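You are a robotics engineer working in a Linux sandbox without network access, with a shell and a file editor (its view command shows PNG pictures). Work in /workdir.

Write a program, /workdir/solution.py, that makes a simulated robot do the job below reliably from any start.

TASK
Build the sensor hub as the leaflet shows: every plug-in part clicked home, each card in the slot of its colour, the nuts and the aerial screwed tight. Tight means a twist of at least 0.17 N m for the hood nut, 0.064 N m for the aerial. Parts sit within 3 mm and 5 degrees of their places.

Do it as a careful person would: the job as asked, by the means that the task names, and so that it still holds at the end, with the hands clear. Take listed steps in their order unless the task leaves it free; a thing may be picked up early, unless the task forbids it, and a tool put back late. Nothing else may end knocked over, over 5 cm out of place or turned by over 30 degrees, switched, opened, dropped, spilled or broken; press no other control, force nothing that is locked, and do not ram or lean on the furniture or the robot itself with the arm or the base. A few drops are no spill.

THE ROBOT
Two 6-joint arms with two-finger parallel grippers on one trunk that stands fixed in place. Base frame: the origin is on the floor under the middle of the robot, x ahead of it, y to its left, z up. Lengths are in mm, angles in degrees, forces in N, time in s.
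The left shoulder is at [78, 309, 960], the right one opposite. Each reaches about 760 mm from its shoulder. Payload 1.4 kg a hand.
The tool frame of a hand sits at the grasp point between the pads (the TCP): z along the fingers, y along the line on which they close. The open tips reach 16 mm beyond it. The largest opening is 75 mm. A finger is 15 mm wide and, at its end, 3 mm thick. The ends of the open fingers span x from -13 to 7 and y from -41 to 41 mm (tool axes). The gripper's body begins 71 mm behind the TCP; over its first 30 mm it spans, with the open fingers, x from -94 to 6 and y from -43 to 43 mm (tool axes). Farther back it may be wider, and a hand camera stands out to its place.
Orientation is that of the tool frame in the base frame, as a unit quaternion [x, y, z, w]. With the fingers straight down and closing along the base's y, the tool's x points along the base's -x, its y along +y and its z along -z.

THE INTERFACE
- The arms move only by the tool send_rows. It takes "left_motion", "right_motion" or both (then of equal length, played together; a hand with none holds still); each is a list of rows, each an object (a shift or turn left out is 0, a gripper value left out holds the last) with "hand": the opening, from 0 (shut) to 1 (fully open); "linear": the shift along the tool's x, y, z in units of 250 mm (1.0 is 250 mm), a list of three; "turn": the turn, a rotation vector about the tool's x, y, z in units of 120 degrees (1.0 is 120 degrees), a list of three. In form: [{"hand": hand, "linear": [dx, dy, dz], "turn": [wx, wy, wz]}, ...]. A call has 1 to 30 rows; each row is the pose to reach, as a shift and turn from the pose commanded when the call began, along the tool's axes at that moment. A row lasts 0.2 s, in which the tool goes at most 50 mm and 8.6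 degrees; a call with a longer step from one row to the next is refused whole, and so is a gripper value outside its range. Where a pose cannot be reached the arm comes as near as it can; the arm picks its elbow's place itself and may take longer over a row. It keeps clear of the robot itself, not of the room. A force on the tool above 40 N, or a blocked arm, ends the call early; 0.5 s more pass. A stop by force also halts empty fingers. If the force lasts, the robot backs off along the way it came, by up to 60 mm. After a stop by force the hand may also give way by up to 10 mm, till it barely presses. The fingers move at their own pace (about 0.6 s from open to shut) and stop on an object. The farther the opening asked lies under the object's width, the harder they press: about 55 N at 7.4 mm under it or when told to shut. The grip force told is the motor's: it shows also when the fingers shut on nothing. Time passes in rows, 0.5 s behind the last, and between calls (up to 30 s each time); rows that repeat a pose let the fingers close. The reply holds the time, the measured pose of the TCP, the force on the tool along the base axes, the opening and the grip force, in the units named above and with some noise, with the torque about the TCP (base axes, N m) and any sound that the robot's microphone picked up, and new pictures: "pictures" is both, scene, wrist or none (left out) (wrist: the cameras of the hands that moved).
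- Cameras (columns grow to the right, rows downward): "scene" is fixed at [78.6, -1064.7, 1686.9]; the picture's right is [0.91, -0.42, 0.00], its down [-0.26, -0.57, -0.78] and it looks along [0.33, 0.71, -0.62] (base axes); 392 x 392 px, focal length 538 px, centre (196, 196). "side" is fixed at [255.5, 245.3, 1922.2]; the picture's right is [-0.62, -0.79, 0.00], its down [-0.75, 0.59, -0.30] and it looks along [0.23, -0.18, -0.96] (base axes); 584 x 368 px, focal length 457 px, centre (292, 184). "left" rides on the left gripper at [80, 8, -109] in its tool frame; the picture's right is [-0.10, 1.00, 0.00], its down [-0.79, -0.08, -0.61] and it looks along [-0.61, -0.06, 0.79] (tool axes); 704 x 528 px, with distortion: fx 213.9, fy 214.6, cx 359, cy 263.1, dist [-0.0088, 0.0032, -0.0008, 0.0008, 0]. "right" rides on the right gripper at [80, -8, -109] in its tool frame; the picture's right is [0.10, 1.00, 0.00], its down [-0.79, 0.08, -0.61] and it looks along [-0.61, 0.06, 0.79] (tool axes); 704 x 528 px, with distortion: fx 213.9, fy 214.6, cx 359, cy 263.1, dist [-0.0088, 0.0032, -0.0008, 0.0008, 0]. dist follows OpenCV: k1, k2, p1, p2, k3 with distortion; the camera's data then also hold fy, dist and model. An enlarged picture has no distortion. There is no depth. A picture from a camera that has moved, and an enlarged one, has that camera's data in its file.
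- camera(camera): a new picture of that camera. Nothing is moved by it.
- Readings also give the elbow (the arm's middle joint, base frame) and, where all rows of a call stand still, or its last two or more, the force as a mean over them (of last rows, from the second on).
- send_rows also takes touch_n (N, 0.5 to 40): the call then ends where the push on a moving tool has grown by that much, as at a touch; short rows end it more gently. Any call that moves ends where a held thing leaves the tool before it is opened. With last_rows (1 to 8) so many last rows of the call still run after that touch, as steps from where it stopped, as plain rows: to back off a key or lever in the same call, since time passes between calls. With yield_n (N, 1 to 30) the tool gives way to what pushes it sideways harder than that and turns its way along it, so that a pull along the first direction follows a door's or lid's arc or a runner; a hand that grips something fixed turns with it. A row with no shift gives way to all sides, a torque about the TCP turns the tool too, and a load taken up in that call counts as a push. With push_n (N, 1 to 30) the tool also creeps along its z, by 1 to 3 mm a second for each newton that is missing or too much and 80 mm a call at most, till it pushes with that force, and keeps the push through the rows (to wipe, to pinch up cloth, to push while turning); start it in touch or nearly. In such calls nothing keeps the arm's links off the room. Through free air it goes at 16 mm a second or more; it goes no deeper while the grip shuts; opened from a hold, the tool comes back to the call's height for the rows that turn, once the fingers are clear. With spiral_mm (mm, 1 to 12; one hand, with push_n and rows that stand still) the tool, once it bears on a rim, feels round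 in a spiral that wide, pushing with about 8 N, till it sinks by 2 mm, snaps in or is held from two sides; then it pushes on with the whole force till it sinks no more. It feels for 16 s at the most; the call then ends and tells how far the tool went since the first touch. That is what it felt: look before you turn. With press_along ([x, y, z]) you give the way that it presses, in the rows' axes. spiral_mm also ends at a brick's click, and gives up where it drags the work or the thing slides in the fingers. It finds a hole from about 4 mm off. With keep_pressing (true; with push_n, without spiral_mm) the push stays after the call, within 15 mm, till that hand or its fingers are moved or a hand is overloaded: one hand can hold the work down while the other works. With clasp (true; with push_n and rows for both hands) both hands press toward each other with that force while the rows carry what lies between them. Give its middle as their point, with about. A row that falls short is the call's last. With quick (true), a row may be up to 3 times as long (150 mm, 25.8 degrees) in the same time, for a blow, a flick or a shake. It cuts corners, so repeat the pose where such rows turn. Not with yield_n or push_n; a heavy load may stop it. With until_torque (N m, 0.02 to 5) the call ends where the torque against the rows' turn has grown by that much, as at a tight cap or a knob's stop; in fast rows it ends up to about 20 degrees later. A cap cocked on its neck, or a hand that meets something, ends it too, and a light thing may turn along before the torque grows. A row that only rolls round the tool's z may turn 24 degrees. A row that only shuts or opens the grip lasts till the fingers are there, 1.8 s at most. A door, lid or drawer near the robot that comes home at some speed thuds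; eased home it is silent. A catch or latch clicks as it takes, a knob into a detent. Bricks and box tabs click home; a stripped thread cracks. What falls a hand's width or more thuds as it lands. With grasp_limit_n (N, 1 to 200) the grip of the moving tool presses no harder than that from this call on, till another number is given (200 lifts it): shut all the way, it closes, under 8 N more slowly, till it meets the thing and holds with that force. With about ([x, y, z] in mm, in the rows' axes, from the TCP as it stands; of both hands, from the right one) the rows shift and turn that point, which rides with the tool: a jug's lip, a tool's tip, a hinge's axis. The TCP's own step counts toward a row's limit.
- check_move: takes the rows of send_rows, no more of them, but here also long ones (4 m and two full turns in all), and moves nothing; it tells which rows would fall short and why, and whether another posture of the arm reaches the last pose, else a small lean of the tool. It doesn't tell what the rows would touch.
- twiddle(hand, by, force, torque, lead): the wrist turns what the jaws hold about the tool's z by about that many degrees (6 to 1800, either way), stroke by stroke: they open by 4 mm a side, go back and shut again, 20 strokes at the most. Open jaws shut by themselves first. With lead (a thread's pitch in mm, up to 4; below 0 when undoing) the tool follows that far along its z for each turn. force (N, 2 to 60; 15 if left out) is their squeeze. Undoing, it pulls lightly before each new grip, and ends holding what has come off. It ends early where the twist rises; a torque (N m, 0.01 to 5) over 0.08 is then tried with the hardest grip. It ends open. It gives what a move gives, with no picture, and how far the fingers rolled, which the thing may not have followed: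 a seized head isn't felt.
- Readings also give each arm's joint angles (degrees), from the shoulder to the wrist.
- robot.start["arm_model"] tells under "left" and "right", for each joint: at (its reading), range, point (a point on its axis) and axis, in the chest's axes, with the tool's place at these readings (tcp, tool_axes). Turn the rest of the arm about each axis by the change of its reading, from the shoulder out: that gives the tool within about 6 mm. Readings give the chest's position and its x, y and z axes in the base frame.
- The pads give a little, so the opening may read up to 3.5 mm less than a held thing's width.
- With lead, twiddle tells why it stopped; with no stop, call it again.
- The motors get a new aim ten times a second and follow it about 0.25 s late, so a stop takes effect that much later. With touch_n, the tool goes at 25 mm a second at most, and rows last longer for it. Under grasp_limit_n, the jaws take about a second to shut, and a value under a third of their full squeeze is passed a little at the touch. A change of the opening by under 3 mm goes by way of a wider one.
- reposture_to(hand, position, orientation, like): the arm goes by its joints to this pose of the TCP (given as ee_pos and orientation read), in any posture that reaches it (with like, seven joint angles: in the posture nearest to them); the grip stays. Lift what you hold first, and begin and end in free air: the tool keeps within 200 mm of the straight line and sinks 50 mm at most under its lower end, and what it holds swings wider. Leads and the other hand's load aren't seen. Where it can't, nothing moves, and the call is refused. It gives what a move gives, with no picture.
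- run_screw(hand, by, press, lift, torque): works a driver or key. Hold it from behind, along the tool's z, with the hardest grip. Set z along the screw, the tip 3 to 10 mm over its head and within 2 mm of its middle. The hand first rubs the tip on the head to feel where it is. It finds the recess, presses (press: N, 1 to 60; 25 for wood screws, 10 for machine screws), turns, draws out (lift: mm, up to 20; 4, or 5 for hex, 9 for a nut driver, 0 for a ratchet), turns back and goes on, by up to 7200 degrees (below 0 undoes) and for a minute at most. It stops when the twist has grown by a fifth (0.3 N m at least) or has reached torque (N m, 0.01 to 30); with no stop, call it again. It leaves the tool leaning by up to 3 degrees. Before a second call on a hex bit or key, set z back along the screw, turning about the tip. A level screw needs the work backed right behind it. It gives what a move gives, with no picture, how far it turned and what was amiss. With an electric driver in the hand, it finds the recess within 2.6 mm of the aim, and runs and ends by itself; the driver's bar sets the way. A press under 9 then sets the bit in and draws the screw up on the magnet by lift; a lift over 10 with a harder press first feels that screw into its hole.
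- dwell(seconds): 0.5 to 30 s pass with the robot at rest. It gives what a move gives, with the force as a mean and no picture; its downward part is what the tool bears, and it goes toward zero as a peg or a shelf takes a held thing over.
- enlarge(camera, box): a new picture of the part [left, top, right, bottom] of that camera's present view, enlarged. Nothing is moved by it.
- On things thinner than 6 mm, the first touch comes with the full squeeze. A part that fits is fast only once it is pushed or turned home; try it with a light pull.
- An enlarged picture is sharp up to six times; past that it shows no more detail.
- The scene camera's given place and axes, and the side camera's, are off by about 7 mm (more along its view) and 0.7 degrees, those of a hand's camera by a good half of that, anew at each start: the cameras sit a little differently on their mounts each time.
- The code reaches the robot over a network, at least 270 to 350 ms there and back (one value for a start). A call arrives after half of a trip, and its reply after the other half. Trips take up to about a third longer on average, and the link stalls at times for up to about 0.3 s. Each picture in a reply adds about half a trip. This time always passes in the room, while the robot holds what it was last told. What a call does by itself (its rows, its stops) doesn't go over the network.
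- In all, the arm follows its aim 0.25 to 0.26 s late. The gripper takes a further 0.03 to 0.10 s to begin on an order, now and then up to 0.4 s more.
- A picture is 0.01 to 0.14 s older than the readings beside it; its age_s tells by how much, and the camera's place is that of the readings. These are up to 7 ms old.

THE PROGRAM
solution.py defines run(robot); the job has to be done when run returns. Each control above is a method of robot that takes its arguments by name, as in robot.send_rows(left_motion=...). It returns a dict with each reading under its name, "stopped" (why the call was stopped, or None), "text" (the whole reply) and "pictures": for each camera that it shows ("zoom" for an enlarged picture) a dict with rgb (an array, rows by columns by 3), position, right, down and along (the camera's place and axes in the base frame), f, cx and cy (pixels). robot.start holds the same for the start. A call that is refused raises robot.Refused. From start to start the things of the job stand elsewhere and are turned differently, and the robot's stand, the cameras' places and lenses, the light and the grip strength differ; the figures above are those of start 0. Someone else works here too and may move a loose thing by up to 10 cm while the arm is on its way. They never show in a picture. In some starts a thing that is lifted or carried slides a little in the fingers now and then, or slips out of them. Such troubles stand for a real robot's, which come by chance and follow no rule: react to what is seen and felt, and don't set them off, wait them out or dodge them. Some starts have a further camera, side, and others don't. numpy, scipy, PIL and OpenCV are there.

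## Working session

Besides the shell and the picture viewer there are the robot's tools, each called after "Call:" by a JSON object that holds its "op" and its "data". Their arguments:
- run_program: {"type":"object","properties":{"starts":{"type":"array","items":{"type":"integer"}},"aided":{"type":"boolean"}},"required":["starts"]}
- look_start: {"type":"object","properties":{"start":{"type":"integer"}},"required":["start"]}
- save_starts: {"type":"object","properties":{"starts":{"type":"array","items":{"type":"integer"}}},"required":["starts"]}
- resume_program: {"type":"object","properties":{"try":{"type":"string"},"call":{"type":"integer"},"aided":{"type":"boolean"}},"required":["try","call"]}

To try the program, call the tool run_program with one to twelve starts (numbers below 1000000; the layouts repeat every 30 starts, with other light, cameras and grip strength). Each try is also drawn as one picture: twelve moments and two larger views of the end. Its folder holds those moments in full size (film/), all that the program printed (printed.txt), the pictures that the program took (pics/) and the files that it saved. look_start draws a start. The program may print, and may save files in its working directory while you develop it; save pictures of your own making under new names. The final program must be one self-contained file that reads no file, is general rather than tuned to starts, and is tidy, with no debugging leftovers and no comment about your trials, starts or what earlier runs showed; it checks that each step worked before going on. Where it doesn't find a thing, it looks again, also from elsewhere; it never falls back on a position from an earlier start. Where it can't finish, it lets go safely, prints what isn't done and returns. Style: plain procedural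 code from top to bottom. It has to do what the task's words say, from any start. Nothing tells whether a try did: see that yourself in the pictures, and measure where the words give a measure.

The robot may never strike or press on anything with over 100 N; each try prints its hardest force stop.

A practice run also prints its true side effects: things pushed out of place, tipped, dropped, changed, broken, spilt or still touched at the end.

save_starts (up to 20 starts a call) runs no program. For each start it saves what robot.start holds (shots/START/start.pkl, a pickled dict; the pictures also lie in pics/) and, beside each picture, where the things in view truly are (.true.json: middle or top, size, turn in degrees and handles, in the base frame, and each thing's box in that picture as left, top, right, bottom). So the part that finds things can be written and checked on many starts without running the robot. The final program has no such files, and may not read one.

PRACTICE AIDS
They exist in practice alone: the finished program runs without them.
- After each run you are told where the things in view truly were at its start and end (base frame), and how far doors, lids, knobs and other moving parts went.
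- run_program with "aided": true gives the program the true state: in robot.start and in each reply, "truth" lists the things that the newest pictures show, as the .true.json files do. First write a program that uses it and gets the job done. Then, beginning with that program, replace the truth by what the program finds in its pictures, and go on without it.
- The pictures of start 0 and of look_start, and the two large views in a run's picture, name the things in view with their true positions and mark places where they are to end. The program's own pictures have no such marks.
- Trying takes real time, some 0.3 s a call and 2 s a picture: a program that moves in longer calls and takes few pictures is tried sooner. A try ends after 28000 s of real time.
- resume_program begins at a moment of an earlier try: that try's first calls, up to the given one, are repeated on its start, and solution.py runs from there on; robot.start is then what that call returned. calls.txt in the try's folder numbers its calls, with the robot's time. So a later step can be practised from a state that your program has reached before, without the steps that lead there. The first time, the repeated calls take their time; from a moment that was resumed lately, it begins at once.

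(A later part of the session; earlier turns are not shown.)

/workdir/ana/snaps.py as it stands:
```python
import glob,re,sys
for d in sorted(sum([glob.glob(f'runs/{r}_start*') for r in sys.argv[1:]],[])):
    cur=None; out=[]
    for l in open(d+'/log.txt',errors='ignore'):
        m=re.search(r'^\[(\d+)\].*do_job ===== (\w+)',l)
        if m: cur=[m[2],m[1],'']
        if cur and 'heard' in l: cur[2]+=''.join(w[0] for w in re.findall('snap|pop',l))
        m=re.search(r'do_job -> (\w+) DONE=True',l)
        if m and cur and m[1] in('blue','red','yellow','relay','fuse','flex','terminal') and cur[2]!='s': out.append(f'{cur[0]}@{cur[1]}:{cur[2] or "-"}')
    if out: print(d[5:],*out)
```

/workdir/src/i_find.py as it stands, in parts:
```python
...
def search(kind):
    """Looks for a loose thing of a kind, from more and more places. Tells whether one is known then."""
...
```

```bash
cd /workdir && cat src/c_models.py src/a_geo.py; cat dev/t15.py
```

```text
# ---------------------------------------------------------------- shapes of the things

COLOURS = {
    'table': (140, 146, 144), 'pcb': (25, 85, 58), 'cream': (190, 182, 150), 'green': (55, 150, 70),
    'black': (28, 28, 30), 'white': (200, 200, 195), 'gold': (185, 145, 50), 'metal': (165, 165, 178),
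    'post': (120, 122, 118), 'blue': (35, 90, 180), 'yellow': (210, 175, 35), 'red': (180, 40, 40),
    'orange': (215, 105, 30), 'purple': (115, 40, 160), 'hood': (50, 80, 120), 'brown': (90, 55, 30),
    'finger': (40, 40, 40)}
MATERIALS = list(COLOURS)
CARDS = ('blue', 'yellow', 'red')


def solid(points, material, radius=0.0):
    """A convex body: its corners, face planes, edges with their two faces, and edge radius."""
    points = np.array(points, float)
    hull = ConvexHull(points)
    planes, face = np.unique(hull.equations.round(5) + 0.0, axis=0, return_inverse=True)
    edges = [[*(set(corners) & set(hull.simplices[j])), face[i], face[j]]
             for i, corners in enumerate(hull.simplices) for j in hull.neighbors[i] if face[i] < face[j]]
    return {'points': points, 'planes': planes, 'edges': np.array(edges), 'radius': radius,
            'material': MATERIALS.index(material)}


def box(xs, ys, zs, material, radius=0.0):
    return solid(list(itertools.product(xs, ys, zs)), material, radius)


def span(middle, size):
    return middle - size / 2, middle + size / 2


def rod(x, y, zs, width, material, sides=16, top=None, phase=0.0):
    angles = (np.arange(sides) + phase) * 2 * np.pi / sides
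    return solid([(x + w / 2 * np.cos(a), y + w / 2 * np.sin(a), z)
                  for z, w in zip(zs, (width, top or width)) for a in angles], material)


def wall(xs, ys, height, material, inner):
    """A socket's wall, chamfered at the top on its inner side (an axis and a sign)."""
    points = [(x, y, z) for x in xs for y in ys for z in (0, height - 1.2, height)]
    axis, sign = inner
    edge = (xs, ys)[axis][sign > 0]
    return solid([np.array(p) - np.eye(3)[axis] * sign * 1.2 * (p[2] == height and p[axis] == edge)
                  for p in points], material)


def socket(x, y, length, width, height, material, key=None):
    xs, ys = span(x, length), span(y, width)
    fronts = [xs] if key is None else [(xs[0], x + key - 2.1), (x + key + 2.1, xs[1])]
    return [wall((xs[0], xs[0] + 2), ys, height, material, (0, 1)),
            wall((xs[1] - 2, xs[1]), ys, height, material, (0, -1)),
            wall(xs, (ys[1] - 2, ys[1]), height, material, (1, -1))] + [
        wall(part, (ys[0], ys[0] + 2), height, material, (1, 1)) for part in fronts]


def finger_shape(width):
    """Both fingers at an opening and the gripper's body, in the tool frame."""
    sections = [(16, -7, 0, 2), (-10, -30.4, 0.8, 6.5), (-30, -47.8, 2, 14.8), (-50, -75, 4.1, 23.3), (-62, -94, 4.6, 24)]
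    shape = [box((-96, 8), (-62, 62), (-100, -60), 'finger')]
    for side in (-1, 1):
        rings = [[(x, side * (width / 2 + y), z) for x in (back, 6) for y in (inner, outer)]
                 for z, back, inner, outer in sections]
        shape += [solid(a + b, 'finger') for a, b in zip(rings, rings[1:])]
    return shape


def card_shape(colour):
    return [box((-0.7, 0.7), (-28, 28), (5, 34), colour), box((-0.7, 0.7), (-28, 6.7), (0, 5), colour),
            box((-0.7, 0.7), (9.3, 28), (0, 5), colour), box((-6, 6), (-16, 16), (34, 44), colour, 1),
            box((0.7, 1.7), (-11, -1), (14.5, 24.5), 'black'), box((0.7, 1.7), (5, 15), (16.5, 21.5), 'black'),
            rod(0, -10, (44, 44.1), 5.5, 'white')]


# Where the plug-in parts go on the board, and the sockets' length, width, height, material and key.
PLACES = {'blue': [(-95, 20)], 'yellow': [(-67, 20)], 'red': [(-39, 20)],
          'relay': [(98, 38), (66, 38), (34, 38)], 'fuse': [(82, -3), (42, -3)],
          'flex': [(-96, -48), (-64, -48), (-32, -48), (0, -48)], 'terminal': [(32, -48), (64, -48), (96, -48)]}
SOCKETS = {'relay': (19.6, 32.6, 7, 'black', 3.8), 'fuse': (30.6, 14.6, 6, 'black', None),
           'flex': (28.6, 16.6, 4.2, 'cream', 5), 'terminal': (26.6, 18.6, 6, 'green', 5)}
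PLATE = 16.7
LID = 65
PINS = [(-109, 58), (109, -12)]
STANDOFFS = [(x, y) for x in (-109, 0, 109) for y in (-58, 58)] + PINS[1:]
POSTS = [(-125, 24), (125, 24)]


def board_shape():
    shape = [box((-115, 115), (-65, 65), (-1.6, 0), 'pcb'), box((-14, 8), (-11.5, 27.5), (0, 24.4), 'black', 1),
             box(span(-3, 18.5), span(8, 7.5), (24.4, 24.45), 'white')]
    shape += [rod(x, y, (0, 0.05), 7.7, 'gold') for x, y in PINS]
    shape += [box(span(x, 7.8), span(-31, 4.4), (0, 1), 'black') for x in range(-100, 100, 32)]
    for colour in CARDS:
        x, y = PLACES[colour][0]
        shape += [box(span(x, 18.6), span(y, 69.3), (0, 0.05), colour), box(span(x, 6.7), span(y, 40.4), (0, 7.4), 'black')]
        shape += [box(span(x, 7.9), span(y + side * 28.2, 7.3), (0, 20), 'white') for side in (-1, 1)]
    return shape + [body for kind in SOCKETS for x, y in PLACES[kind] for body in socket(x, y, *SOCKETS[kind])]


def chassis_shape():
    return ([box((-145, 145), (-75, 75), (0, PLATE - 1), 'table'), box((-145, 145), (-75, 75), (PLATE - 1, PLATE), 'metal', 0.5)]
            + [rod(x, y, (PLATE, PLATE + 9), 8.5, 'gold', 6, phase=0.5) for x, y in STANDOFFS]
            + [rod(x, y, (PLATE + 9, PLATE + 14.5), 3.7, 'post', 8) for x, y in PINS]
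            + [rod(x, y, (PLATE, PLATE + 63.2), 11.4, 'post', 6, phase=0.5) for x, y in POSTS]
            + [rod(x, y, (PLATE + 63.2, PLATE + 76.4), 6, 'post', 8) for x, y in POSTS]
            + [rod(x, y, (PLATE + 76.4, PLATE + 79), 6, 'post', 8, top=3.5) for x, y in POSTS])


def hood_shape():
    return [box((-138, 138), (-46.8, 46.8), (11.5, LID), 'hood', 0.5), box((-137, 137), (44, 46.85), (0, LID - 3), 'hood', 0.5),
            *[box(span(x, 3), (-46.9, 46.9), (0, LID - 3), 'hood', 0.5) for x in (-136.55, 136.55)],
            box(span(0, 54), span(0, 16.6), (LID, LID + 15.5), 'black', 1.5), box(span(-70, 67), span(-30, 14.3), (LID, LID + 0.05), 'white'),
            rod(75, 0, (LID, LID + 3), 12, 'gold', 6, phase=0.5), rod(75, 0, (LID + 3, LID + 10), 5, 'gold', 8),
            *[rod(x, 0, (LID, LID + 0.05), 5.2, 'black') for x, _ in POSTS]]


SHAPES = {
    'chassis': chassis_shape(), 'board': board_shape(), 'hood': hood_shape(),
    **{colour: card_shape(colour) for colour in CARDS},
    'relay': [box((-7.5, 7.5), (-14, 14), (4.2, 27), 'orange', 1), box(span(0, 14.3), span(0, 27.3), (0, 4.2), 'black'),
              box(span(3.8, 3.3), (-16, -14), (1, 4.4), 'orange'), box(span(0, 6.8), span(-10.8, 3.4), (27, 27.1), 'white')],
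    'fuse': [box((-13, 13), (-5, 5), (0, 18), 'purple', 1)] + [box(span(x, 6.1), (-5.1, 5.1), (0, 5), 'white') for x in (-8, 8)],
    'flex': [box((-12, 12), (-6.1, 6.1), (0, 12), 'cream', 1), box(span(5.1, 2.9), (-8.3, -6), (1, 3.4), 'cream'),
             box(span(-5.5, 9.7), (-0.2, 0.2), (12, 31.2), 'brown'), box(span(-5.5, 9.7), span(0, 3.8), (31.2, 38), 'black', 0.5)]
    + [box(span(x, 1.8), (-6.2, 6.2), (0, 5.1), 'table', 0.4) for x in (-11.2, 11.2)],
    'terminal': [box((-11, 11), (-7, 7), (0, 18), 'green', 1), box(span(5, 3), (-9, -7), (1, 5), 'green')]
    + [box(span(x, 4), (-7.1, -7), (8.8, 13.3), 'black') for x in (-7.1, 0, 7.1)]
    + [rod(x, 1, (18, 18.2), 4.5, 'white') for x in (-7.1, 0, 7.1)],
    'nut': [rod(0, 0, (4, 14), 24.2, 'black', 20), rod(0, 0, (0, 4), 13, 'black')],
    'aerial': [rod(0, 0, (0, 13.4), 15.2, 'gold'), rod(0, 0, (13.4, 28), 15.3, 'black'), rod(0, 0, (28, 34.5), 15.3, 'black', top=9.8),
               rod(0, 0, (34.5, 74), 9.8, 'black', top=8), rod(0, 0, (74, 76), 8, 'black', top=5)]}
CORNERS = {kind: np.concatenate([body['points'] for body in shape]) for kind, shape in SHAPES.items()}
MIDDLES = {kind: (points.min(0) + points.max(0)) / 2 for kind, points in CORNERS.items()}
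COUNTS = {'chassis': 1, 'board': 1, 'hood': 1, **{kind: len(PLACES[kind]) for kind in PLACES}, 'nut': 2, 'aerial': 1}
SYMMETRY = {'fuse': 180, 'nut': 20, 'aerial': 20}
WRIST = [box((-76, -12), (-32, 32), (-205, -100), 'finger'), box((-140, -12), (-36, 36), (-205, -132), 'finger'),
         box((8, 66), (-22, 22), (-125, -80), 'finger'),
         solid([(x, y, z) for x, z in ((64, -94), (84, -94), (100, -119), (64, -128)) for y in (-24, 24)], 'finger')]


def skin(shape):
    """Points on the surface of a shape, for finding how near something comes to it."""
    cloud = []
    for body in shape:
        low, high = body['points'].min(0), body['points'].max(0)
        if high[2] - low[2] > 0.3:
            spacing = 2.5 if (high - low).max() < 100 else 5
            axes = [np.linspace(a, b, int((b - a) / spacing) + 2) for a, b in zip(low, high)]
            grid = np.stack(np.meshgrid(*axes), -1).reshape(-1, 3)
            cloud += [grid[(grid == high).any(1) | (grid == low)[:, :2].any(1)]]
    return np.concatenate(cloud)


SKINS = {kind: skin(shape) for kind, shape in SHAPES.items()}
import itertools
import re

import cv2
import numpy as np
from scipy.ndimage import maximum_filter1d
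from scipy.spatial import ConvexHull, cKDTree
from scipy.spatial.transform import Rotation

TABLE = 740.0
HANDS = ('left', 'right')
SIDE = {'left': 1, 'right': -1}
OTHER = {'left': 'right', 'right': 'left'}


# ---------------------------------------------------------------- poses

def vec(*values):
    return np.array(values, float)


def first(items):
    return items[0]


def norm(v):
    return float(np.linalg.norm(v))


def unit(v):
    return v / np.maximum(np.linalg.norm(v, axis=-1, keepdims=True), 1e-9)


def wrap(angle, period=360):
    return (angle + period / 2) % period - period / 2


def shift(x, y, z):
    pose = np.eye(4)
    pose[:3, 3] = x, y, z
    return pose


def turn(x, y, z):
    """The pose of a rotation vector in degrees."""
    pose = np.eye(4)
    pose[:3, :3] = cv2.Rodrigues(np.radians(vec(x, y, z)))[0]
    return pose


def frame(place, axes):
    pose = shift(*place)
    pose[:3, :3] = Rotation.from_matrix(axes).as_matrix()
    return pose


def rotvec(pose):
    return Rotation.from_matrix(pose[..., :3, :3]).as_rotvec(degrees=True)


def twist(pose):
    return np.concatenate([pose[..., :3, 3], rotvec(pose)], -1)


def from_twist(v):
    return shift(*v[:3]) @ turn(*v[3:])


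def inv(pose):
    return np.linalg.inv(pose)


def apply(pose, points):
    return points @ pose[:3, :3].T + pose[:3, 3]


def yaw_of(pose):
    return float(np.degrees(np.arctan2(pose[1, 0] - pose[0, 1], pose[0, 0] + pose[1, 1])))


def lean_of(pose):
    return float(np.degrees(np.arccos(np.clip(pose[2, 2], -1, 1))))


def upright(x, y, z, yaw):
    return shift(x, y, z) @ turn(0, 0, yaw)


def pointing(yaw, tilt=0.0):
    """Fingers down, leaning by tilt so that they point toward the heading yaw."""
    return turn(0, 0, yaw) @ turn(0, 180 - tilt, 0)
def main(robot):
    DBG['cap'] = 3500
    begin(robot); log(os.getcwd()); attempt(prepare); checkpoint('survey')
    attempt(place_chassis); checkpoint('placed')
    do_jobs()
```

```bash
cd /workdir && export OMP_NUM_THREADS=1 OPENBLAS_NUM_THREADS=1; python3 ana/snaps.py 030 2>&1 | tail -30; cat dev/dbg.py; cat ana/mock.py | head -150
```

```text
030_start20 flex@771:sp
030_start24 flex@624:-
030_start25 flex@755:sp
030_start392 flex@777:sp


# ---------------------------------------------------------------- DEV
import pickle, time, os, traceback, json
np.set_printoptions(precision=2, suppress=True, linewidth=220)
DBG = {'n': 0, 'pic': 0, 'log': None, 'calls': []}
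def log(*a):
    if DBG['log'] is None: DBG['log'] = open('log.txt', 'w')
    print(f"[{DBG['n']}]", *a, file=DBG['log'], flush=True)
def extra(r):
    return ' | '.join(l for l in r['text'].split('\n') if (not l.startswith(('left', 'right', 'time', 'chest')) or 'hand out' in l) and 'of its own' not in l)
_call = call
class TimeUp(BaseException): pass
def call(name, **kw):
    if now() > DBG.get('cap', 1e9): DBG['cap'] = 1e9; raise TimeUp()
    try: r = _call(name, **kw)
    except Exception as e:
        DBG['n'] += 1; log('REFUSED', name, str(e)[:200]); raise
    DBG['n'] += 1; DBG['r'] = r if 'left_ee_pos' in r else DBG.get('r')
    DBG['calls'].append((name, {k: v for k, v in kw.items() if not k.endswith('motion')}, {k: v for k, v in r.items() if k not in ('pictures', 'text')}, {h: dict(q=ARMS[h]['q'], aim=ARMS[h].get('aim')) for h in HANDS}))
    if extra(r) or r.get('stopped'): log('   >', name, r.get('stopped'), extra(r))
    return r
_enlarged = enlarged
def enlarged(hand, corners):
    p = _enlarged(hand, corners); p['n'] = DBG['n']
    cv2.imwrite(f"p{p['n']:04d}.jpg", p['rgb'][..., ::-1], [cv2.IMWRITE_JPEG_QUALITY, 96, cv2.IMWRITE_JPEG_SAMPLING_FACTOR, cv2.IMWRITE_JPEG_SAMPLING_FACTOR_444])
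    pickle.dump({**{k: v for k, v in p.items() if k != 'rgb'}, 'fits': [], 'arms': {h: (ARMS[h]['q'], ARMS[h]['width']) for h in HANDS}}, open(f"p{p['n']:04d}.pkl", 'wb'))
    return p
_fit = fit
def fit(picture, shape, guess, spread, others=(), search=12, start=None):
    r = _fit(picture, shape, guess, spread, others, search, start); DBG['fit'] = (guess, spread, others, search, r); return r
_fit.last = None
_correct = correct
def correct(rates, residual, noise, gate):
    DBG['chi'] = residual @ np.linalg.inv(rates @ WORLD['spread'] @ rates.T + noise) @ residual
    return _correct(rates, residual, noise, gate)
def kind_of(shape): return next((k for k, s in SHAPES.items() if s is shape), None)
_measure = measure
def measure(picture, shape, function, slots, others, *a, **k):
    DBG['chi'] = -1; t = time.process_time(); ok = _measure(picture, shape, function, slots, others, *a, **k)
    guess, spread, others, search, (pose, share, found, noise) = DBG['fit']
    log(f"   see p{picture.get('n')} {picture['hand'][0]} {kind_of(shape)} {'ok' if ok else 'NO'} sh {share:.2f} chi {DBG['chi']:.0f} srch {search:.0f} d", twist(inv(guess) @ pose).round(1), 'sd', np.sqrt(np.diag(noise)).round(1), f'{time.process_time() - t:.1f}s')
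    name = f"p{picture.get('n', 0):04d}.pkl"
    if os.path.exists(name):
        d = pickle.load(open(name, 'rb')); d['fits'].append(dict(kind=kind_of(shape), guess=guess, spread=spread, search=search, pose=pose, share=share, ok=ok, others=[(kind_of(s), T, len(s)) for s, T in others])); pickle.dump(d, open(name, 'wb'))
    return ok
def checkpoint(name):
    pickle.dump(({k: v for k, v in WORLD.items() if k != 'robot'}, ARMS, THINGS, DBG['n']), open(f'ck_{name}.pkl', 'wb')); pickle.dump([j['done'] for j in JOBS], open(f'jobs_{name}.pkl', 'wb')); log('CHECKPOINT', name, DBG['n'])
def restore(robot, path):
    w, a, t, DBG['n'] = pickle.load(open(path, 'rb')); WORLD.update(w, robot=robot); ARMS.update({h: {'stuck': np.zeros(6), **v} for h, v in a.items()}); THINGS[:] = t
    for j, d in zip(JOBS, pickle.load(open(path.replace('ck_', 'jobs_'), 'rb'))): j['done'] = d
_recognise = recognise
def recognise(picture, thing, poses):
    t = time.process_time(); ok = _recognise(picture, thing, poses)
    log(f"  recog p{picture.get('n')} {thing['kind']} {len(poses)} {'YES' if ok else 'no'}", *([place_of(thing).round(), round(yaw_of(pose_of(thing))), round(lean_of(pose_of(thing)))] if ok else [p[:3, 3].round() for p in poses[:1]]), f'{time.process_time() - t:.1f}s')
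    name = f"p{picture.get('n', 0):04d}.pkl"; d = pickle.load(open(name, 'rb'))
    d.setdefault('recog', []).append(dict(kind=thing['kind'], poses=poses, ok=ok, camera=camera_pose(picture['hand'], picture['q']))); pickle.dump(d, open(name, 'wb'))
    return ok
def force(hand):
    r = DBG['r']; return np.array(r.get(hand + '_mean force', r[hand + '_contact_force']))
def run(robot):
    try: main(robot)
    except TimeUp: log('TIME UP'); print('TIME UP; done:', *[j['kind'] for j in JOBS if j['done']])
    except Exception: log(traceback.format_exc()); print("CRASH", traceback.format_exc()[-90:])
    finally: pickle.dump(DBG['calls'], open('calls.pkl', 'wb')); checkpoint('end')
def now(): return DBG['r']['time'] if DBG.get('r') else 0
def traced(name, before=None, after=None):
    g = globals()[name]
    def f(*a, **k):
        if before: log(f't{now():.0f} {name}', before(*a, **k))
        r = g(*a, **k)
        if after: log(f't{now():.0f}   {name} ->', after(r, *a, **k))
        return r
    globals()[name] = f
def pz(P): return f'{P[:3, 3].round(1)} yaw {yaw_of(P):.1f} lean {lean_of(P):.1f}'
def rel(job, thing): return twist(inv(goal_of(job)) @ pose_of(thing)).round(1)
traced('pick', lambda h, t, g: f"{h} {t['kind']} {g['use']} w{g['width']:.0f} open{g['opening']:.0f} tilt{180 - lean_of(pose_of(t) @ g['pose']):.0f} at {pz(pose_of(t))} q{joints_for(h, pose_of(t) @ g['pose']).round()}", lambda r, h, t, g: f"{r} width {ARMS[h]['width']}")
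traced('put_down', lambda h, s: f"{h} {pz(s)}")
traced('close_on', None, lambda r, h, t, g: f"{r} width {ARMS[h]['width']} of {g['width']:.1f}")
traced('hand_over', lambda h, j: h, lambda r, *a: r)
traced('confirm', None, lambda r, h, t: f"{t['kind']} {r}")
traced('lose', lambda t: f"{t['kind']} {place_of(t).round()}")
traced('drag', lambda w: f"{pz(pose_of(the('chassis')))} to {pz(w[-1])}", lambda r, w: pz(pose_of(the('chassis'))))
traced('line_up', lambda h, j, t: f"{h} {j['kind']} goal {pz(goal_of(j))}", lambda r, h, j, t: f"{r} {rel(j, ARMS[h]['held']) if ARMS[h]['held'] else ''} q{ARMS[h]['q'].round()}")
traced('settle', None, lambda r, h, p, w, t, point=None, *a: f"{vec(*miss_of(h, p, p[:3, 3] if point is None else point)).round(1)} F{force(h).round()}")
traced('bear', None, lambda r, h, p, point, *a: f"{vec(*miss_of(h, p, point)).round(1)} F{force(h).round()}")
traced('tuck_in', lambda h, j, t, c: f"{c} from {rel(j, ARMS[h]['held'])}", lambda r, h, j, *a: f"{rel(j, ARMS[h]['held'])} F{force(h).round()}")
traced('lower_in', None, lambda r, h, j, *a: f"{rel(j, ARMS[h]['held'])}")
traced('has_entered', None, lambda r, hs, j, t: f"{j['kind']} {r} {rel(j, t)}")
traced('push_home', None, lambda r, h, j, *a: f"{r} {rel(j, ARMS[h]['held']) if ARMS[h]['held'] else 'let go'}")
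traced('grip_anew', None, lambda r, h: f"{r} width {ARMS[h]['width']}")
traced('make_way', lambda t: f"{t['kind']} {pz(pose_of(t))}", lambda r, t: f"{r}")
traced('check_board', lambda: 'begin', lambda r: f"{JOBS[0]['done']}")
_stays_on = stays_on
def stays_on(hand):
    global play
    inner, seen = play, [tool_pose(hand)[2, 3]]
    def play(*a, **k): r = inner(*a, **k); seen.append(tool_pose(hand)[2, 3]); return r
    try: r = _stays_on(hand)
    finally: play = inner
    log(f"t{now():.0f} stays_on {r}", (np.array(seen) - seen[0]).round(1)); log(f"NOTE rise{seen[1] - seen[0]:.1f}"); return r
_feel_bench = feel_bench
def feel_bench(hand, pose):
    z = tool_pose(hand, joints_for(hand, pose))[2, 3]; q = joints_for(hand, pose); DBG['chi'] = -1
    r = _feel_bench(hand, pose)
    log(f"t{now():.0f} feel_bench {r} dz {tool_pose(hand, q)[2, 3] - z:.1f} chi {DBG['chi']:.1f}"); return r
traced('screw_home', lambda h, j: f"range {turning_range(h, goal_of(j), inv(own_pose(ARMS[h]['held'])))[[0, -1]]}", lambda r, h, j: f"{r}")
traced('twist_of', None, lambda r, h: f"{r:.2f} lag {(ARMS[h]['aim'] - resting(h)).round(1)} F{force(h).round()} T{DBG['r'][h + '_wrist_torque']} z {tool_pose(h)[:3, 3].round(1)} w {ARMS[h]['width']} g {DBG['r'][h + '_grasp_force']}")
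traced('do_job', lambda j: f"===== {j['kind']} {j['pose'][:2, 3]}", lambda r, j: f"{j['kind']} DONE={j['done']} cpu {time.process_time():.0f}")
traced('set_aside', lambda h: ARMS[h]['held'] and ARMS[h]['held']['kind'])
traced('viewpoint', None, lambda r, *a, **k: r is not None)
def start_no(): return int(os.getcwd().split('start')[-1].split('_')[0])
def do_jobs(kinds=None):
    for i, job in enumerate(JOBS):
        if not job['done'] and (kinds is None or job['kind'] in kinds):
            attempt(do_job, job); checkpoint(f'j{i:02d}')
    for hand in HANDS: park(hand)
    print('t', round(now()), 'cpu', round(time.process_time()), 'not:', *[j['kind'] for j in JOBS if not j['done'] and (kinds is None or j['kind'] in kinds)])
_is_caught = is_caught
def is_caught(hand, job):
    global play
    inner, seen = play, [rel(job, ARMS[hand]['held'])[:3]]
    def play(*a, **k): r = inner(*a, **k); seen.append(rel(job, ARMS[hand]['held'])[:3]); return r
    try: r = _is_caught(hand, job)
    finally: play = inner
    log(f"t{now():.0f} is_caught {r} span {norm((seen[1] - seen[2])[:2]):.1f}", *seen); log(f"NOTE tug{norm((seen[1] - seen[2])[:2]):.1f}h{seen[-1][2]:.1f}"); return r
# kinematic dry run of the whole program from a surveyed state: ana/mock.py run...
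import sys,time; sys.path.insert(0,'/workdir/tools'); from off import *
exec(src(*sorted(f[9:] for f in glob.glob('/workdir/src/[a-y]_*.py'))))
V='-v' in sys.argv
class Fake:
    Refused=type('Refused',(Exception,),{})
    def __init__(s): s.q={h:ARMS[h]['q'].copy() for h in HANDS}; s.w={h:75 for h in HANDS}; s.t=0; s.n=0; s.pics=0; s.next={}; s.worst=(99,'')
    def reply(s,text=''):
        s.n+=1; s.t+=.85; r={'text':text,'stopped':None}
        for h in HANDS: r.update({h+'_ee_pos':apply(shoulder(h),chain(h,s.q[h])[:3,3]),h+'_joint angles':np.insert(s.q[h],2,0),h+'_grip_width':s.w[h]})
        return r
    def reposture_to(s,**k): return s.reply()
    def twiddle(s,hand,**k): s.t+=60; return s.reply('the twist rose')
    def send_rows(s,**k):
        for h in HANDS:
            rows=k.get(h+'_motion')
            if rows:
                assert len(rows)<=30; n=len(rows); last=np.eye(4)
                for r in rows:
                    P=from_twist(np.r_[np.array(r.get('linear',(0,0,0)))*250,np.array(r.get('turn',(0,0,0)))*120]); d=twist(inv(last)@P); last=P
                    assert k.get('quick') or norm(d[:3])<=50 and norm(d[3:])<=8.6,d
                    if 'hand' in r: s.w[h]=r['hand']*75 if r['hand']>0 else s.next.get(h,10)
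                if 'linear' in rows[0] and not PUSH[0]: s.q[h]=np.clip(NEXTQ.pop(h,ARMS[h]['aim']),LOWEST,HIGHEST)
        s.t+=.2*n; return s.reply('heard: snap' if PUSH[0] else '')
PUSH=[0]; LOG=[]
def say(*a): LOG.append(' '.join(map(str,a))); V and print(f'  {R.t:.0f}',*a)
def snap(hand,p,m=0): R.pics+=1; R.t+=.8; return {}
def register(*a,**k): return True
def confirm(h,t): R.pics+=1; return True
def discover(h):
    R.pics+=1
    for t in THINGS: t['found']='anchor' in t
def survey(done,views=None): return []
def look_round(*a): pass
def wrapf(name,f): 
    g=globals()[name]; globals()[name]=lambda *a,**k: f(g,*a,**k)
def f(g,hand,thing,hold): R.next[hand]=hold['width']-1; r=g(hand,thing,hold); R.next.pop(hand); return r
wrapf('close_on',f)
def f(g,*a): PUSH[0]=1; r=g(*a); PUSH[0]=0; return r
wrapf('push_home',f)
def f(g,hand,pose,*a,**k): r=g(hand,pose,*a,**k); R.q[hand]=np.clip(joints_for(hand,pose),LOWEST,HIGHEST); take_readings(R.reply()); return r
wrapf('bear',f)
def f(g,hand,path,*a,**k): NEXTQ[hand]=path[-1]; return g(hand,path,*a,**k)
NEXTQ={}
wrapf('leading',f)
def f(g,hand,job,tool):
    c=g(hand,job,tool); k=job['kind']; gap=min(clearance(gripper(ARMS[hand]['width']),tool(RIMS[k][0]-1,leaning(k,c[0],o)),obstacles(),5) for o in (0,3.5)); gap<2.5 and say(f'gap{gap:.1f}'); return c
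wrapf('roomy_corners',f)
def is_caught(*a): R.t+=6; return True
def doubt_of(t): return 1
def feel_bench(*a): R.t+=4; return True
def stays_on(*a): return True
def f(g,hand,job): r=turning_range(hand,goal_of(job),inv(own_pose(ARMS[hand]['held']))); say(f'S{np.ptp(r) if len(r) else 0}'); R.t+=150; return True
wrapf('screw_home',f)
def tl(P): return f"{180-lean_of(P):.0f}"
def f(g,hand,thing,hold):
    P=pose_of(thing)@hold['pose']; say(f"{thing['kind']}:{hand[0]}{hold['use'][0]}{tl(P)}/{hold['width']:.0f}"+(f" at {place_of(thing).round()} open {hold['opening']-hold['width']:.0f} q {joints_for(hand,P).round()}" if V else '')); return g(hand,thing,hold)
wrapf('pick',f)
def f(g,hand,spot): say('>'+(f'{spot[:2,3].round()} {joints_for(hand,spot@inv(own_pose(ARMS[hand]["held"]))).round()}' if V else '')); return g(hand,spot)
wrapf('put_down',f)
def f(g,giver,job):
    r=g(giver,job); say(f"H{'' if r else 'FAIL'}{tl(inv(own_pose(the(job['kind']))))}/{ARMS[OTHER[giver]].get('hold',{}).get('width')}"); return r
wrapf('hand_over',f)
def f(g,way): a=pose_of(the('chassis')); g(way); b=pose_of(the('chassis')); say(f"DRAG{a[:2,3].round()}{yaw_of(a):.0f}>{b[:2,3].round()}{yaw_of(b):.0f}({hub_cost(*b[:2,3],yaw_of(b)):.1f})")
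wrapf('drag',f)
def f(g,hand,goal):
    path=g(hand,goal); qs=np.concatenate([np.linspace(a,b,8) for a,b in zip([ARMS[hand]['q']]+path,path)]); cloud=np.concatenate([obstacles(),arm_points(OTHER[hand])]); L=load_of(hand)
    gap=min(clearance(L,tool_pose(hand,q),cloud,10) for q in qs[::2]) if '-c' in sys.argv else 9
    if gap<2: say(f'!route{gap:.0f}')
    return path
wrapf('route',f)
def f(g,*a,**k): r=g(*a,**k); r is None and say('!noview'); return r
wrapf('viewpoint',f)
def f(g,thing,job,must_move=False):
    r=g(thing,job,must_move)
    if np.isinf(r[0]):
        k=thing['kind']; gr=fitting_grasps(k)+(edge_grasps(k) if k in CARDS else []); car=carrying_grasps(k,pose_of(thing),15); T=pose_of(thing)@np.array([e['pose'] for e in car])
        (job['kind'] in BIG or V) and say(f"INF[{k}{place_of(thing).round().astype(int)} lean{lean_of(pose_of(thing)):.0f} fit{fitting_costs(job,gr).min(1).round(1)} pick{picking_costs(thing,gr,obstacles()).min(1).round(1)} carry{picking_costs(thing,car,obstacles()).min(1).round(1)} reach{vec(*[approach_cost(h,T).min() for h in HANDS]).round(1)}]")
        pickle.dump(({k:v for k,v in WORLD.items() if k!='robot'},ARMS,THINGS,[j['done'] for j in JOBS],[t is thing for t in THINGS].index(True),[j is job for j in JOBS].index(True)),open(f'/tmp/mk/inf_{run[9:]}_{k}.pkl','wb'))
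    return r
wrapf('plan',f)
def f(g,thing): r=g(thing); say(f"WAY{thing['kind']}{r}"); return r
wrapf('make_way',f)
def f(g): r=g(); r and say('FAR',*[t['kind'] for t in r]); return r
wrapf('out_of_reach',f)
for run in [a for a in sys.argv[1:] if a[0]!='-']:
    run=run.replace('_','_start'); w,a,t,_=pickle.load(open(sorted(glob.glob(f'/workdir/runs/{run}/ck_[rs][eu]*.pkl'))[0],'rb'))
    WORLD.clear(); WORLD.update(w,kept=[]); ARMS.update(a); THINGS[:]=t; LOG.clear(); t0=time.time()
    behind = np.flatnonzero(np.abs(GRID[0, :, 1] - place_of(the('chassis'))[1]) < 250)[::2]
    foot = GRID[-1 - WORLD['bench'][::-1, behind].argmax(0), behind]
    WORLD['leaflet'] = np.concatenate([foot + (4 + height / 4, 0, height) for height in range(0, 320, 10)])
    if '-side' in sys.argv: set_pose(the('hood'), upright(*place_of(the('hood'))[:2] - (90, 0), 0, yaw_of(pose_of(the('hood')))) @ resting_poses('hood')[1 + ('-2' in sys.argv)], np.zeros(6))
    for h in HANDS: ARMS[h].update(q=joints_for(h,PARKED[h]),synced=False,width=75,stuck=np.zeros(6))
    for j in JOBS: j.update(done=False,failed=[])
    for th in THINGS: th['home']=None
    R=WORLD['robot']=Fake(); place_chassis()
    for job in JOBS:
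        do_job(job)
        if not job['done']: say('NOT:'+job['kind']+('' if all('anchor' in t for t in things_of(job['kind'])) else '(unseen)'))
        if not job['done'] and job['kind'] in BIG: ARMS['left']['held']=None; set_pose(the(job['kind']),goal_of(job),np.zeros(6),home=the(job['base']))
    print(run,f'cpu {time.time()-t0:.0f} time {R.t:.0f} calls {R.n} pics {R.pics}',' '.join(LOG) if not V else '')
```

```bash
cd /workdir && export OMP_NUM_THREADS=1 OPENBLAS_NUM_THREADS=1; for r in 20 25 392; do echo "== $r"; grep -n "pop" runs/030_start$r/log.txt | cut -c1-220; n=$(grep -n "pop" runs/030_start$r/log.txt | head -1 | cut -d: -f1); sed -n "$((n-14)),$((n+6))p" runs/030_start$r/log.txt | grep -v "see p" | cut -c1-200; done
```

```text
== 20
1045:[807]    > reposture_to None heard: pop
[798] t1783   bear -> [ 1.5 -1.5  0.5] F[ 0. -0.  2.]
[799] t1790   tuck_in -> [-0.6 -0.1 -0.3 -0.3  0.1 -0.1] F[-1.  0.  2.]
[801] t1790   has_entered -> flex True [-0.5 -0.3  0.9  0.8  2.2 -1.5]
[805] t1802   grip_anew -> True width 23.0
[806]    > send_rows None right hand out of reach, approached as far as the arm can: row 6 (row 6: the arm would meet the robot's body; short by 14.0 mm and 2.0 degrees) | heard: snap
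[806] t1804   push_home -> True [-0.3 -4.1 -5.6 -1.   0.7  0. ]
[807]    > reposture_to None heard: pop
[809] t1808 set_aside None
[809] t1808   do_job -> flex DONE=True cpu 329
[809] CHECKPOINT j15 809
[809] t1808 do_job ===== terminal [ 32. -48.]
[809] t1808 pick right terminal fit w22 open38 tilt36 at [ 640.5 -130.   740. ] yaw -102.0 lean 0.0 q[ 20.  67.  52.  26. 107.  30.]
== 25
897:[777]    > reposture_to None heard: pop
[768] t1595 tuck_in [ 1. -1.] from [ 0.3 -1.7 11.4  0.7  0.7 -0.2]
[771] t1601   settle -> [1.5 2.5 0.5] F[ 0. -0. -0.]
[772] t1604   bear -> [0.6 0.1 0.5] F[1. 1. 2.]
[773]    > send_rows None right hand out of reach, approached as far as the arm can: row 8 (row 8: the arm would meet the robot's body; short by 6.0 mm and 1.0 degrees)
[773] t1607   tuck_in -> [-0.7 -2.3  2.4  6.8  7.1  0.6] F[2. 0. 3.]
[774] t1607   has_entered -> flex True [0.2 1.1 3.3 6.9 6.7 0.6]
[776]    > send_rows None right hand out of reach, approached as far as the arm can: row 6 (row 6: the arm would meet the robot's body; short by 11.0 mm and 2.0 degrees) | heard: snap
[776] t1612   push_home -> True [ 1.3 -2.9 -3.4 -0.2 -0.3  0.6]
[777]    > reposture_to None heard: pop
[779] t1616 set_aside None
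[779] t1616   do_job -> flex DONE=True cpu 272
[779] CHECKPOINT j12 779
[779] t1616 do_job ===== flex [-64. -48.]
[779] t1616 pick right flex fit w12 open28 tilt10 at [ 334.8 -167.1  740. ] yaw -45.9 lean 0.1 q[  30.   25.  128.   27.   79. -105.]
== 392
964:[802]    > send_rows None heard: pop
[792] t1698 tuck_in [ 1. -1.] from [-0.3  0.1 12.1 -0.2  0.1  0.3]
[793] t1702   settle -> [1.1 2.6 0.3] F[ 2.  2. -2.]
[794] t1704   bear -> [ 0.8 -0.7  0.2] F[-2. -1.  4.]
[795] t1711   tuck_in -> [ 1.8 -0.4  1.3  0.4 -0.4  0.3] F[-0. -0.  0.]
[796] t1711   has_entered -> flex True [ 1.  -1.1  1.6 -0.6 -0.1  0.1]
[800] t1721   grip_anew -> True width 22.7
[801]    > send_rows None heard: snap
[801] t1724   push_home -> True [ 0.1 -3.6 -3.2 -0.5  0.1  0.3]
[802]    > send_rows None heard: pop
[803] t1727 set_aside None
[803] t1727   do_job -> flex DONE=True cpu 273
[803] CHECKPOINT j15 803
[803] t1727 do_job ===== terminal [ 32. -48.]
[803] t1727 pick right terminal fit w14 open30 tilt0 at [ 473.1 -276.3  740. ] yaw -165.6 lean 0.0 q[ 5. 49. 84. 42. 92. -8.]
```

```bash
cd /workdir && python3 - <<'E'
import re
s=open('src/i_find.py').read()
for n in ('lose','confirm','discover','search','look_for_lost','look_round','looseness','corners_of','perched'):
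    m=re.search(r'^def %s\(.*?(?=^def |\Z)'%n,s,re.S|re.M); print(m.group(0).rstrip()+'\n')
E
cat ana/far2.py | head -30; cat tools/ed.py; cat mk.sh m.sh
```

```text
def lose(thing):
    WORLD['suspects'].append((thing['kind'], place_of(thing)))
    WORLD['lost'] = True
    if thing['hand']:
        ARMS[thing['hand']]['held'] = None
    thing.update(found=False, hand=None, home=None)

def confirm(hand, thing):
    """Takes a close look at a loose thing, to see that it is still there and which way round. Else it counts as lost.

    One that was missed like this before, and then found again in the same place, is taken to be there."""
    picture, pose, middle = snap(hand, corners_of(thing), 18), pose_of(thing), shift(*MIDDLES[thing['kind']])
    score, seen, _ = best_match(picture, thing, [pose])
    if thing['kind'] not in SYMMETRY:
        rival, turned, other = best_match(picture, thing, [pose @ middle @ turn(0, 0, 180) @ inv(middle)])
        if rival > max(1.05 * score + 2, 8):
            set_pose(thing, other, looseness(thing['kind'], pose))
            score, seen = rival, turned
    if score > 5 and not register(picture, thing, 0.55, 25, seen):
        loosen(thing, looseness(thing['kind'], pose))
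        score *= register(picture, thing, 0.55, 40, seen)
    if score <= 5 and not thing['elusive']:
        lose(thing)
    return thing['found']

def discover(hand):
    """Looks over what the hand's camera sees, and takes a closer look at whatever may be a missing thing."""
    picture = enlarged(hand, WIDE)
    colours = hues(picture)
    for thing in sorted(things_of(*BIG), key=lambda thing: not thing['found']):
        if not thing['found'] or (in_frame(picture, pixels_of(picture, corners_of(thing))).mean() > 0.7
                                  and not register(picture, thing, 0.65, 30) and not thing['hand']):
            recognise(picture, thing, big_poses(picture, colours, thing['kind']))
    if the('chassis')['found']:
        WORLD.setdefault('back', place_of(the('chassis'))[0] + 240)
    for thing in known():
        if thing['kind'] not in BIG and not thing['home'] and not thing['hand'] and shows_bare(picture, colours, thing):
            lose(thing)
    for kind in [kind for kind in MAIN if kind not in BIG and not all(thing['found'] for thing in things_of(kind))]:
        for hull, rise in patches(picture, colours, kind):
            missing = [thing for thing in things_of(kind) if not thing['found']]
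            place = on_level(picture, centroid(hull), TABLE + rise + (6 if kind in CARDS + ('flex',) else MIDDLES[kind][2]))
            if (missing and place[0] < WORLD.get('back', 750) and in_frame(picture, hull).all()
                    and all(norm((place_of(other) - place)[:2]) > 14 for other in known() if other['kind'] not in BIG and not other['home'])
                    and (poses := silhouette_poses(picture, kind, hull, rise))
                    and not recognise(snap(hand, apply(poses[0], CORNERS[kind]), 15), missing[0], poses)):
                WORLD['suspects'].append((kind, place))
    return picture

def search(kind):
    """Looks for a loose thing of a kind, from more and more places. Tells whether one is known then."""
    def done():
        return any(thing['found'] and not thing['home'] for thing in things_of(kind))
    for views in ([], SURVEY, SECOND_SURVEY):
        survey(done, views)
        look_round([kind], done)
    return done()


# ---------------------------------------------------------------- room on the bench

def look_for_lost():
    """If something has gone missing, looks for it before anything is put on top of it."""
    if WORLD.pop('lost', False):
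        look_round([thing['kind'] for thing in THINGS if not thing['found']], lambda: len(known()) == len(THINGS))

def look_round(kinds, done):
    """Looks from two sides at the places where things of these kinds were last seen or may have been glimpsed."""
    suspects, visited = [place for kind, place in WORLD['suspects'][::-1] if kind in kinds], []
    WORLD['suspects'] = [suspect for suspect in WORLD['suspects'] if suspect[0] not in kinds]
    for place in suspects:
        if len(visited) < 4 and all(norm((place - other)[:2]) > 60 for other in visited):
            visited.append(place)
            hand = 'left' if place[1] > 0 else 'right'
            outward = np.degrees(np.arctan2(*(place - shoulder(hand)[:3, 3])[1::-1]))
            for aside in (-35, 35):
                pose = None if done() or ARMS[hand]['held'] else viewpoint(hand, vec(*place[:2], TABLE), 290, 25, outward + aside)
                if pose is not None:
                    travel(hand, pose, 75)
                    discover(hand)

def looseness(kind, pose):
    """How far a thing that rests somewhere may be from one of its resting poses."""
    if perched(kind, pose):
        return vec(10, 10, 6, 15, 15, 15)
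    return vec(10, 10, 4, 10, 10, 10) if kind in CARDS + BIG[1:] else vec(10, 10, 2, 2, 2, 10) if kind == 'aerial' \
        else vec(10, 10, 0.4, 0.3, 0.3, 10)

def corners_of(thing):
    return apply(pose_of(thing), CORNERS[thing['kind']])

def perched(kind, pose):
    return kind not in BIG and foot_of(kind, pose) > 11

import sys,pickle,glob,numpy as np,cv2
exec(''.join(open(f).read() for f in sorted(glob.glob('/workdir/src/[a-y]_*.py'))))
np.set_printoptions(precision=1,suppress=True,linewidth=200)
def load(r,ck):
    w,a,t,n=pickle.load(open('/workdir/runs/%s/ck_%s.pkl'%(r.replace('_','_start'),ck),'rb')); WORLD.clear(); WORLD.update(w); ARMS.update(a); THINGS[:]=t
    for j,d in zip(JOBS,pickle.load(open('/workdir/runs/%s/jobs_%s.pkl'%(r.replace('_','_start'),ck),'rb'))): j['done']=d
if __name__=='__main__':
    load('030_24','j07')
    print('err',WORLD['state'][27:42]); L=WORLD['leaflet']; print(L[L[:,2]<741][::4,:2].T.round())
    for th in known():
        if th['kind'] in('fuse','hood') and not th['home']:
            g=carrying_grasps(th['kind'],pose_of(th),15); T=pose_of(th)@np.array([e['pose'] for e in g]); q=joints_for('right',T); rc=approach_cost('right',T)
            print(th['kind'],place_of(th),len(g),np.isfinite(rc).sum())
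            pc=picking_costs(th,g,obstacles())
            for i in np.argsort(-np.minimum(leeway(q),20)-q[:,2]/100)[:8]:
                print('  ',g[i]['use'],g[i]['family'],round(g[i]['width']),q[i],round(rc[i],1),pc[1,i],'gap',round(clearance(gripper(min(75,g[i]['width']+7)),T[i],obstacles()),1),'leaflet',round(clearance(gripper(min(75,g[i]['width']+7)),T[i],L),1))
def sub(f,a,b,n=1):
    f='/workdir/'+f; s=open(f).read(); assert a in s,(f,a); open(f,'w').write(s.replace(a,b) if n==0 else s.replace(a,b,n))
def cut(f,a,b,new):
    """replaces from a up to (not including) b; b None = end of file"""
    f='/workdir/'+f; s=open(f).read(); i=s.index(a); j=len(s) if b is None else s.index(b,i+1); open(f,'w').write(s[:i]+new+s[j:])
#!/bin/bash
# mk.sh [layouts...] : mock on layouts
cd /workdir; export OMP_NUM_THREADS=1 OPENBLAS_NUM_THREADS=1
S=(024_60 025_181 025_212 025_183 025_214 025_245 023_126 023_127 025_218 025_249 025_190 025_221 025_252 023_73 024_74 025_195 025_256 023_77 024_168 024_169)
L="$@"; [ -z "$L" ] && L=$(seq 0 19); mkdir -p /tmp/mk
for l in $L; do echo "$l ${S[$l]}"; done | xargs -P2 -L1 bash -c 'python3 ana/mock.py $MF $1 > /tmp/mk/$0.txt 2>&1'
for l in $L; do echo -n "L$l "; tail -n ${T:-1} /tmp/mk/$l.txt | sed -E 's/terminal/T/g; s/relay/R/g; s/flex/X/g; s/fuse/U/g; s/0[0-9]+_start//; s/ calls [0-9]+ pics [0-9]+//' ; done
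#!/bin/bash
cd /workdir; cat src/[a-y]_*.py dev/dbg.py "$@" > solution.py; python3 -m py_compile solution.py; date
```

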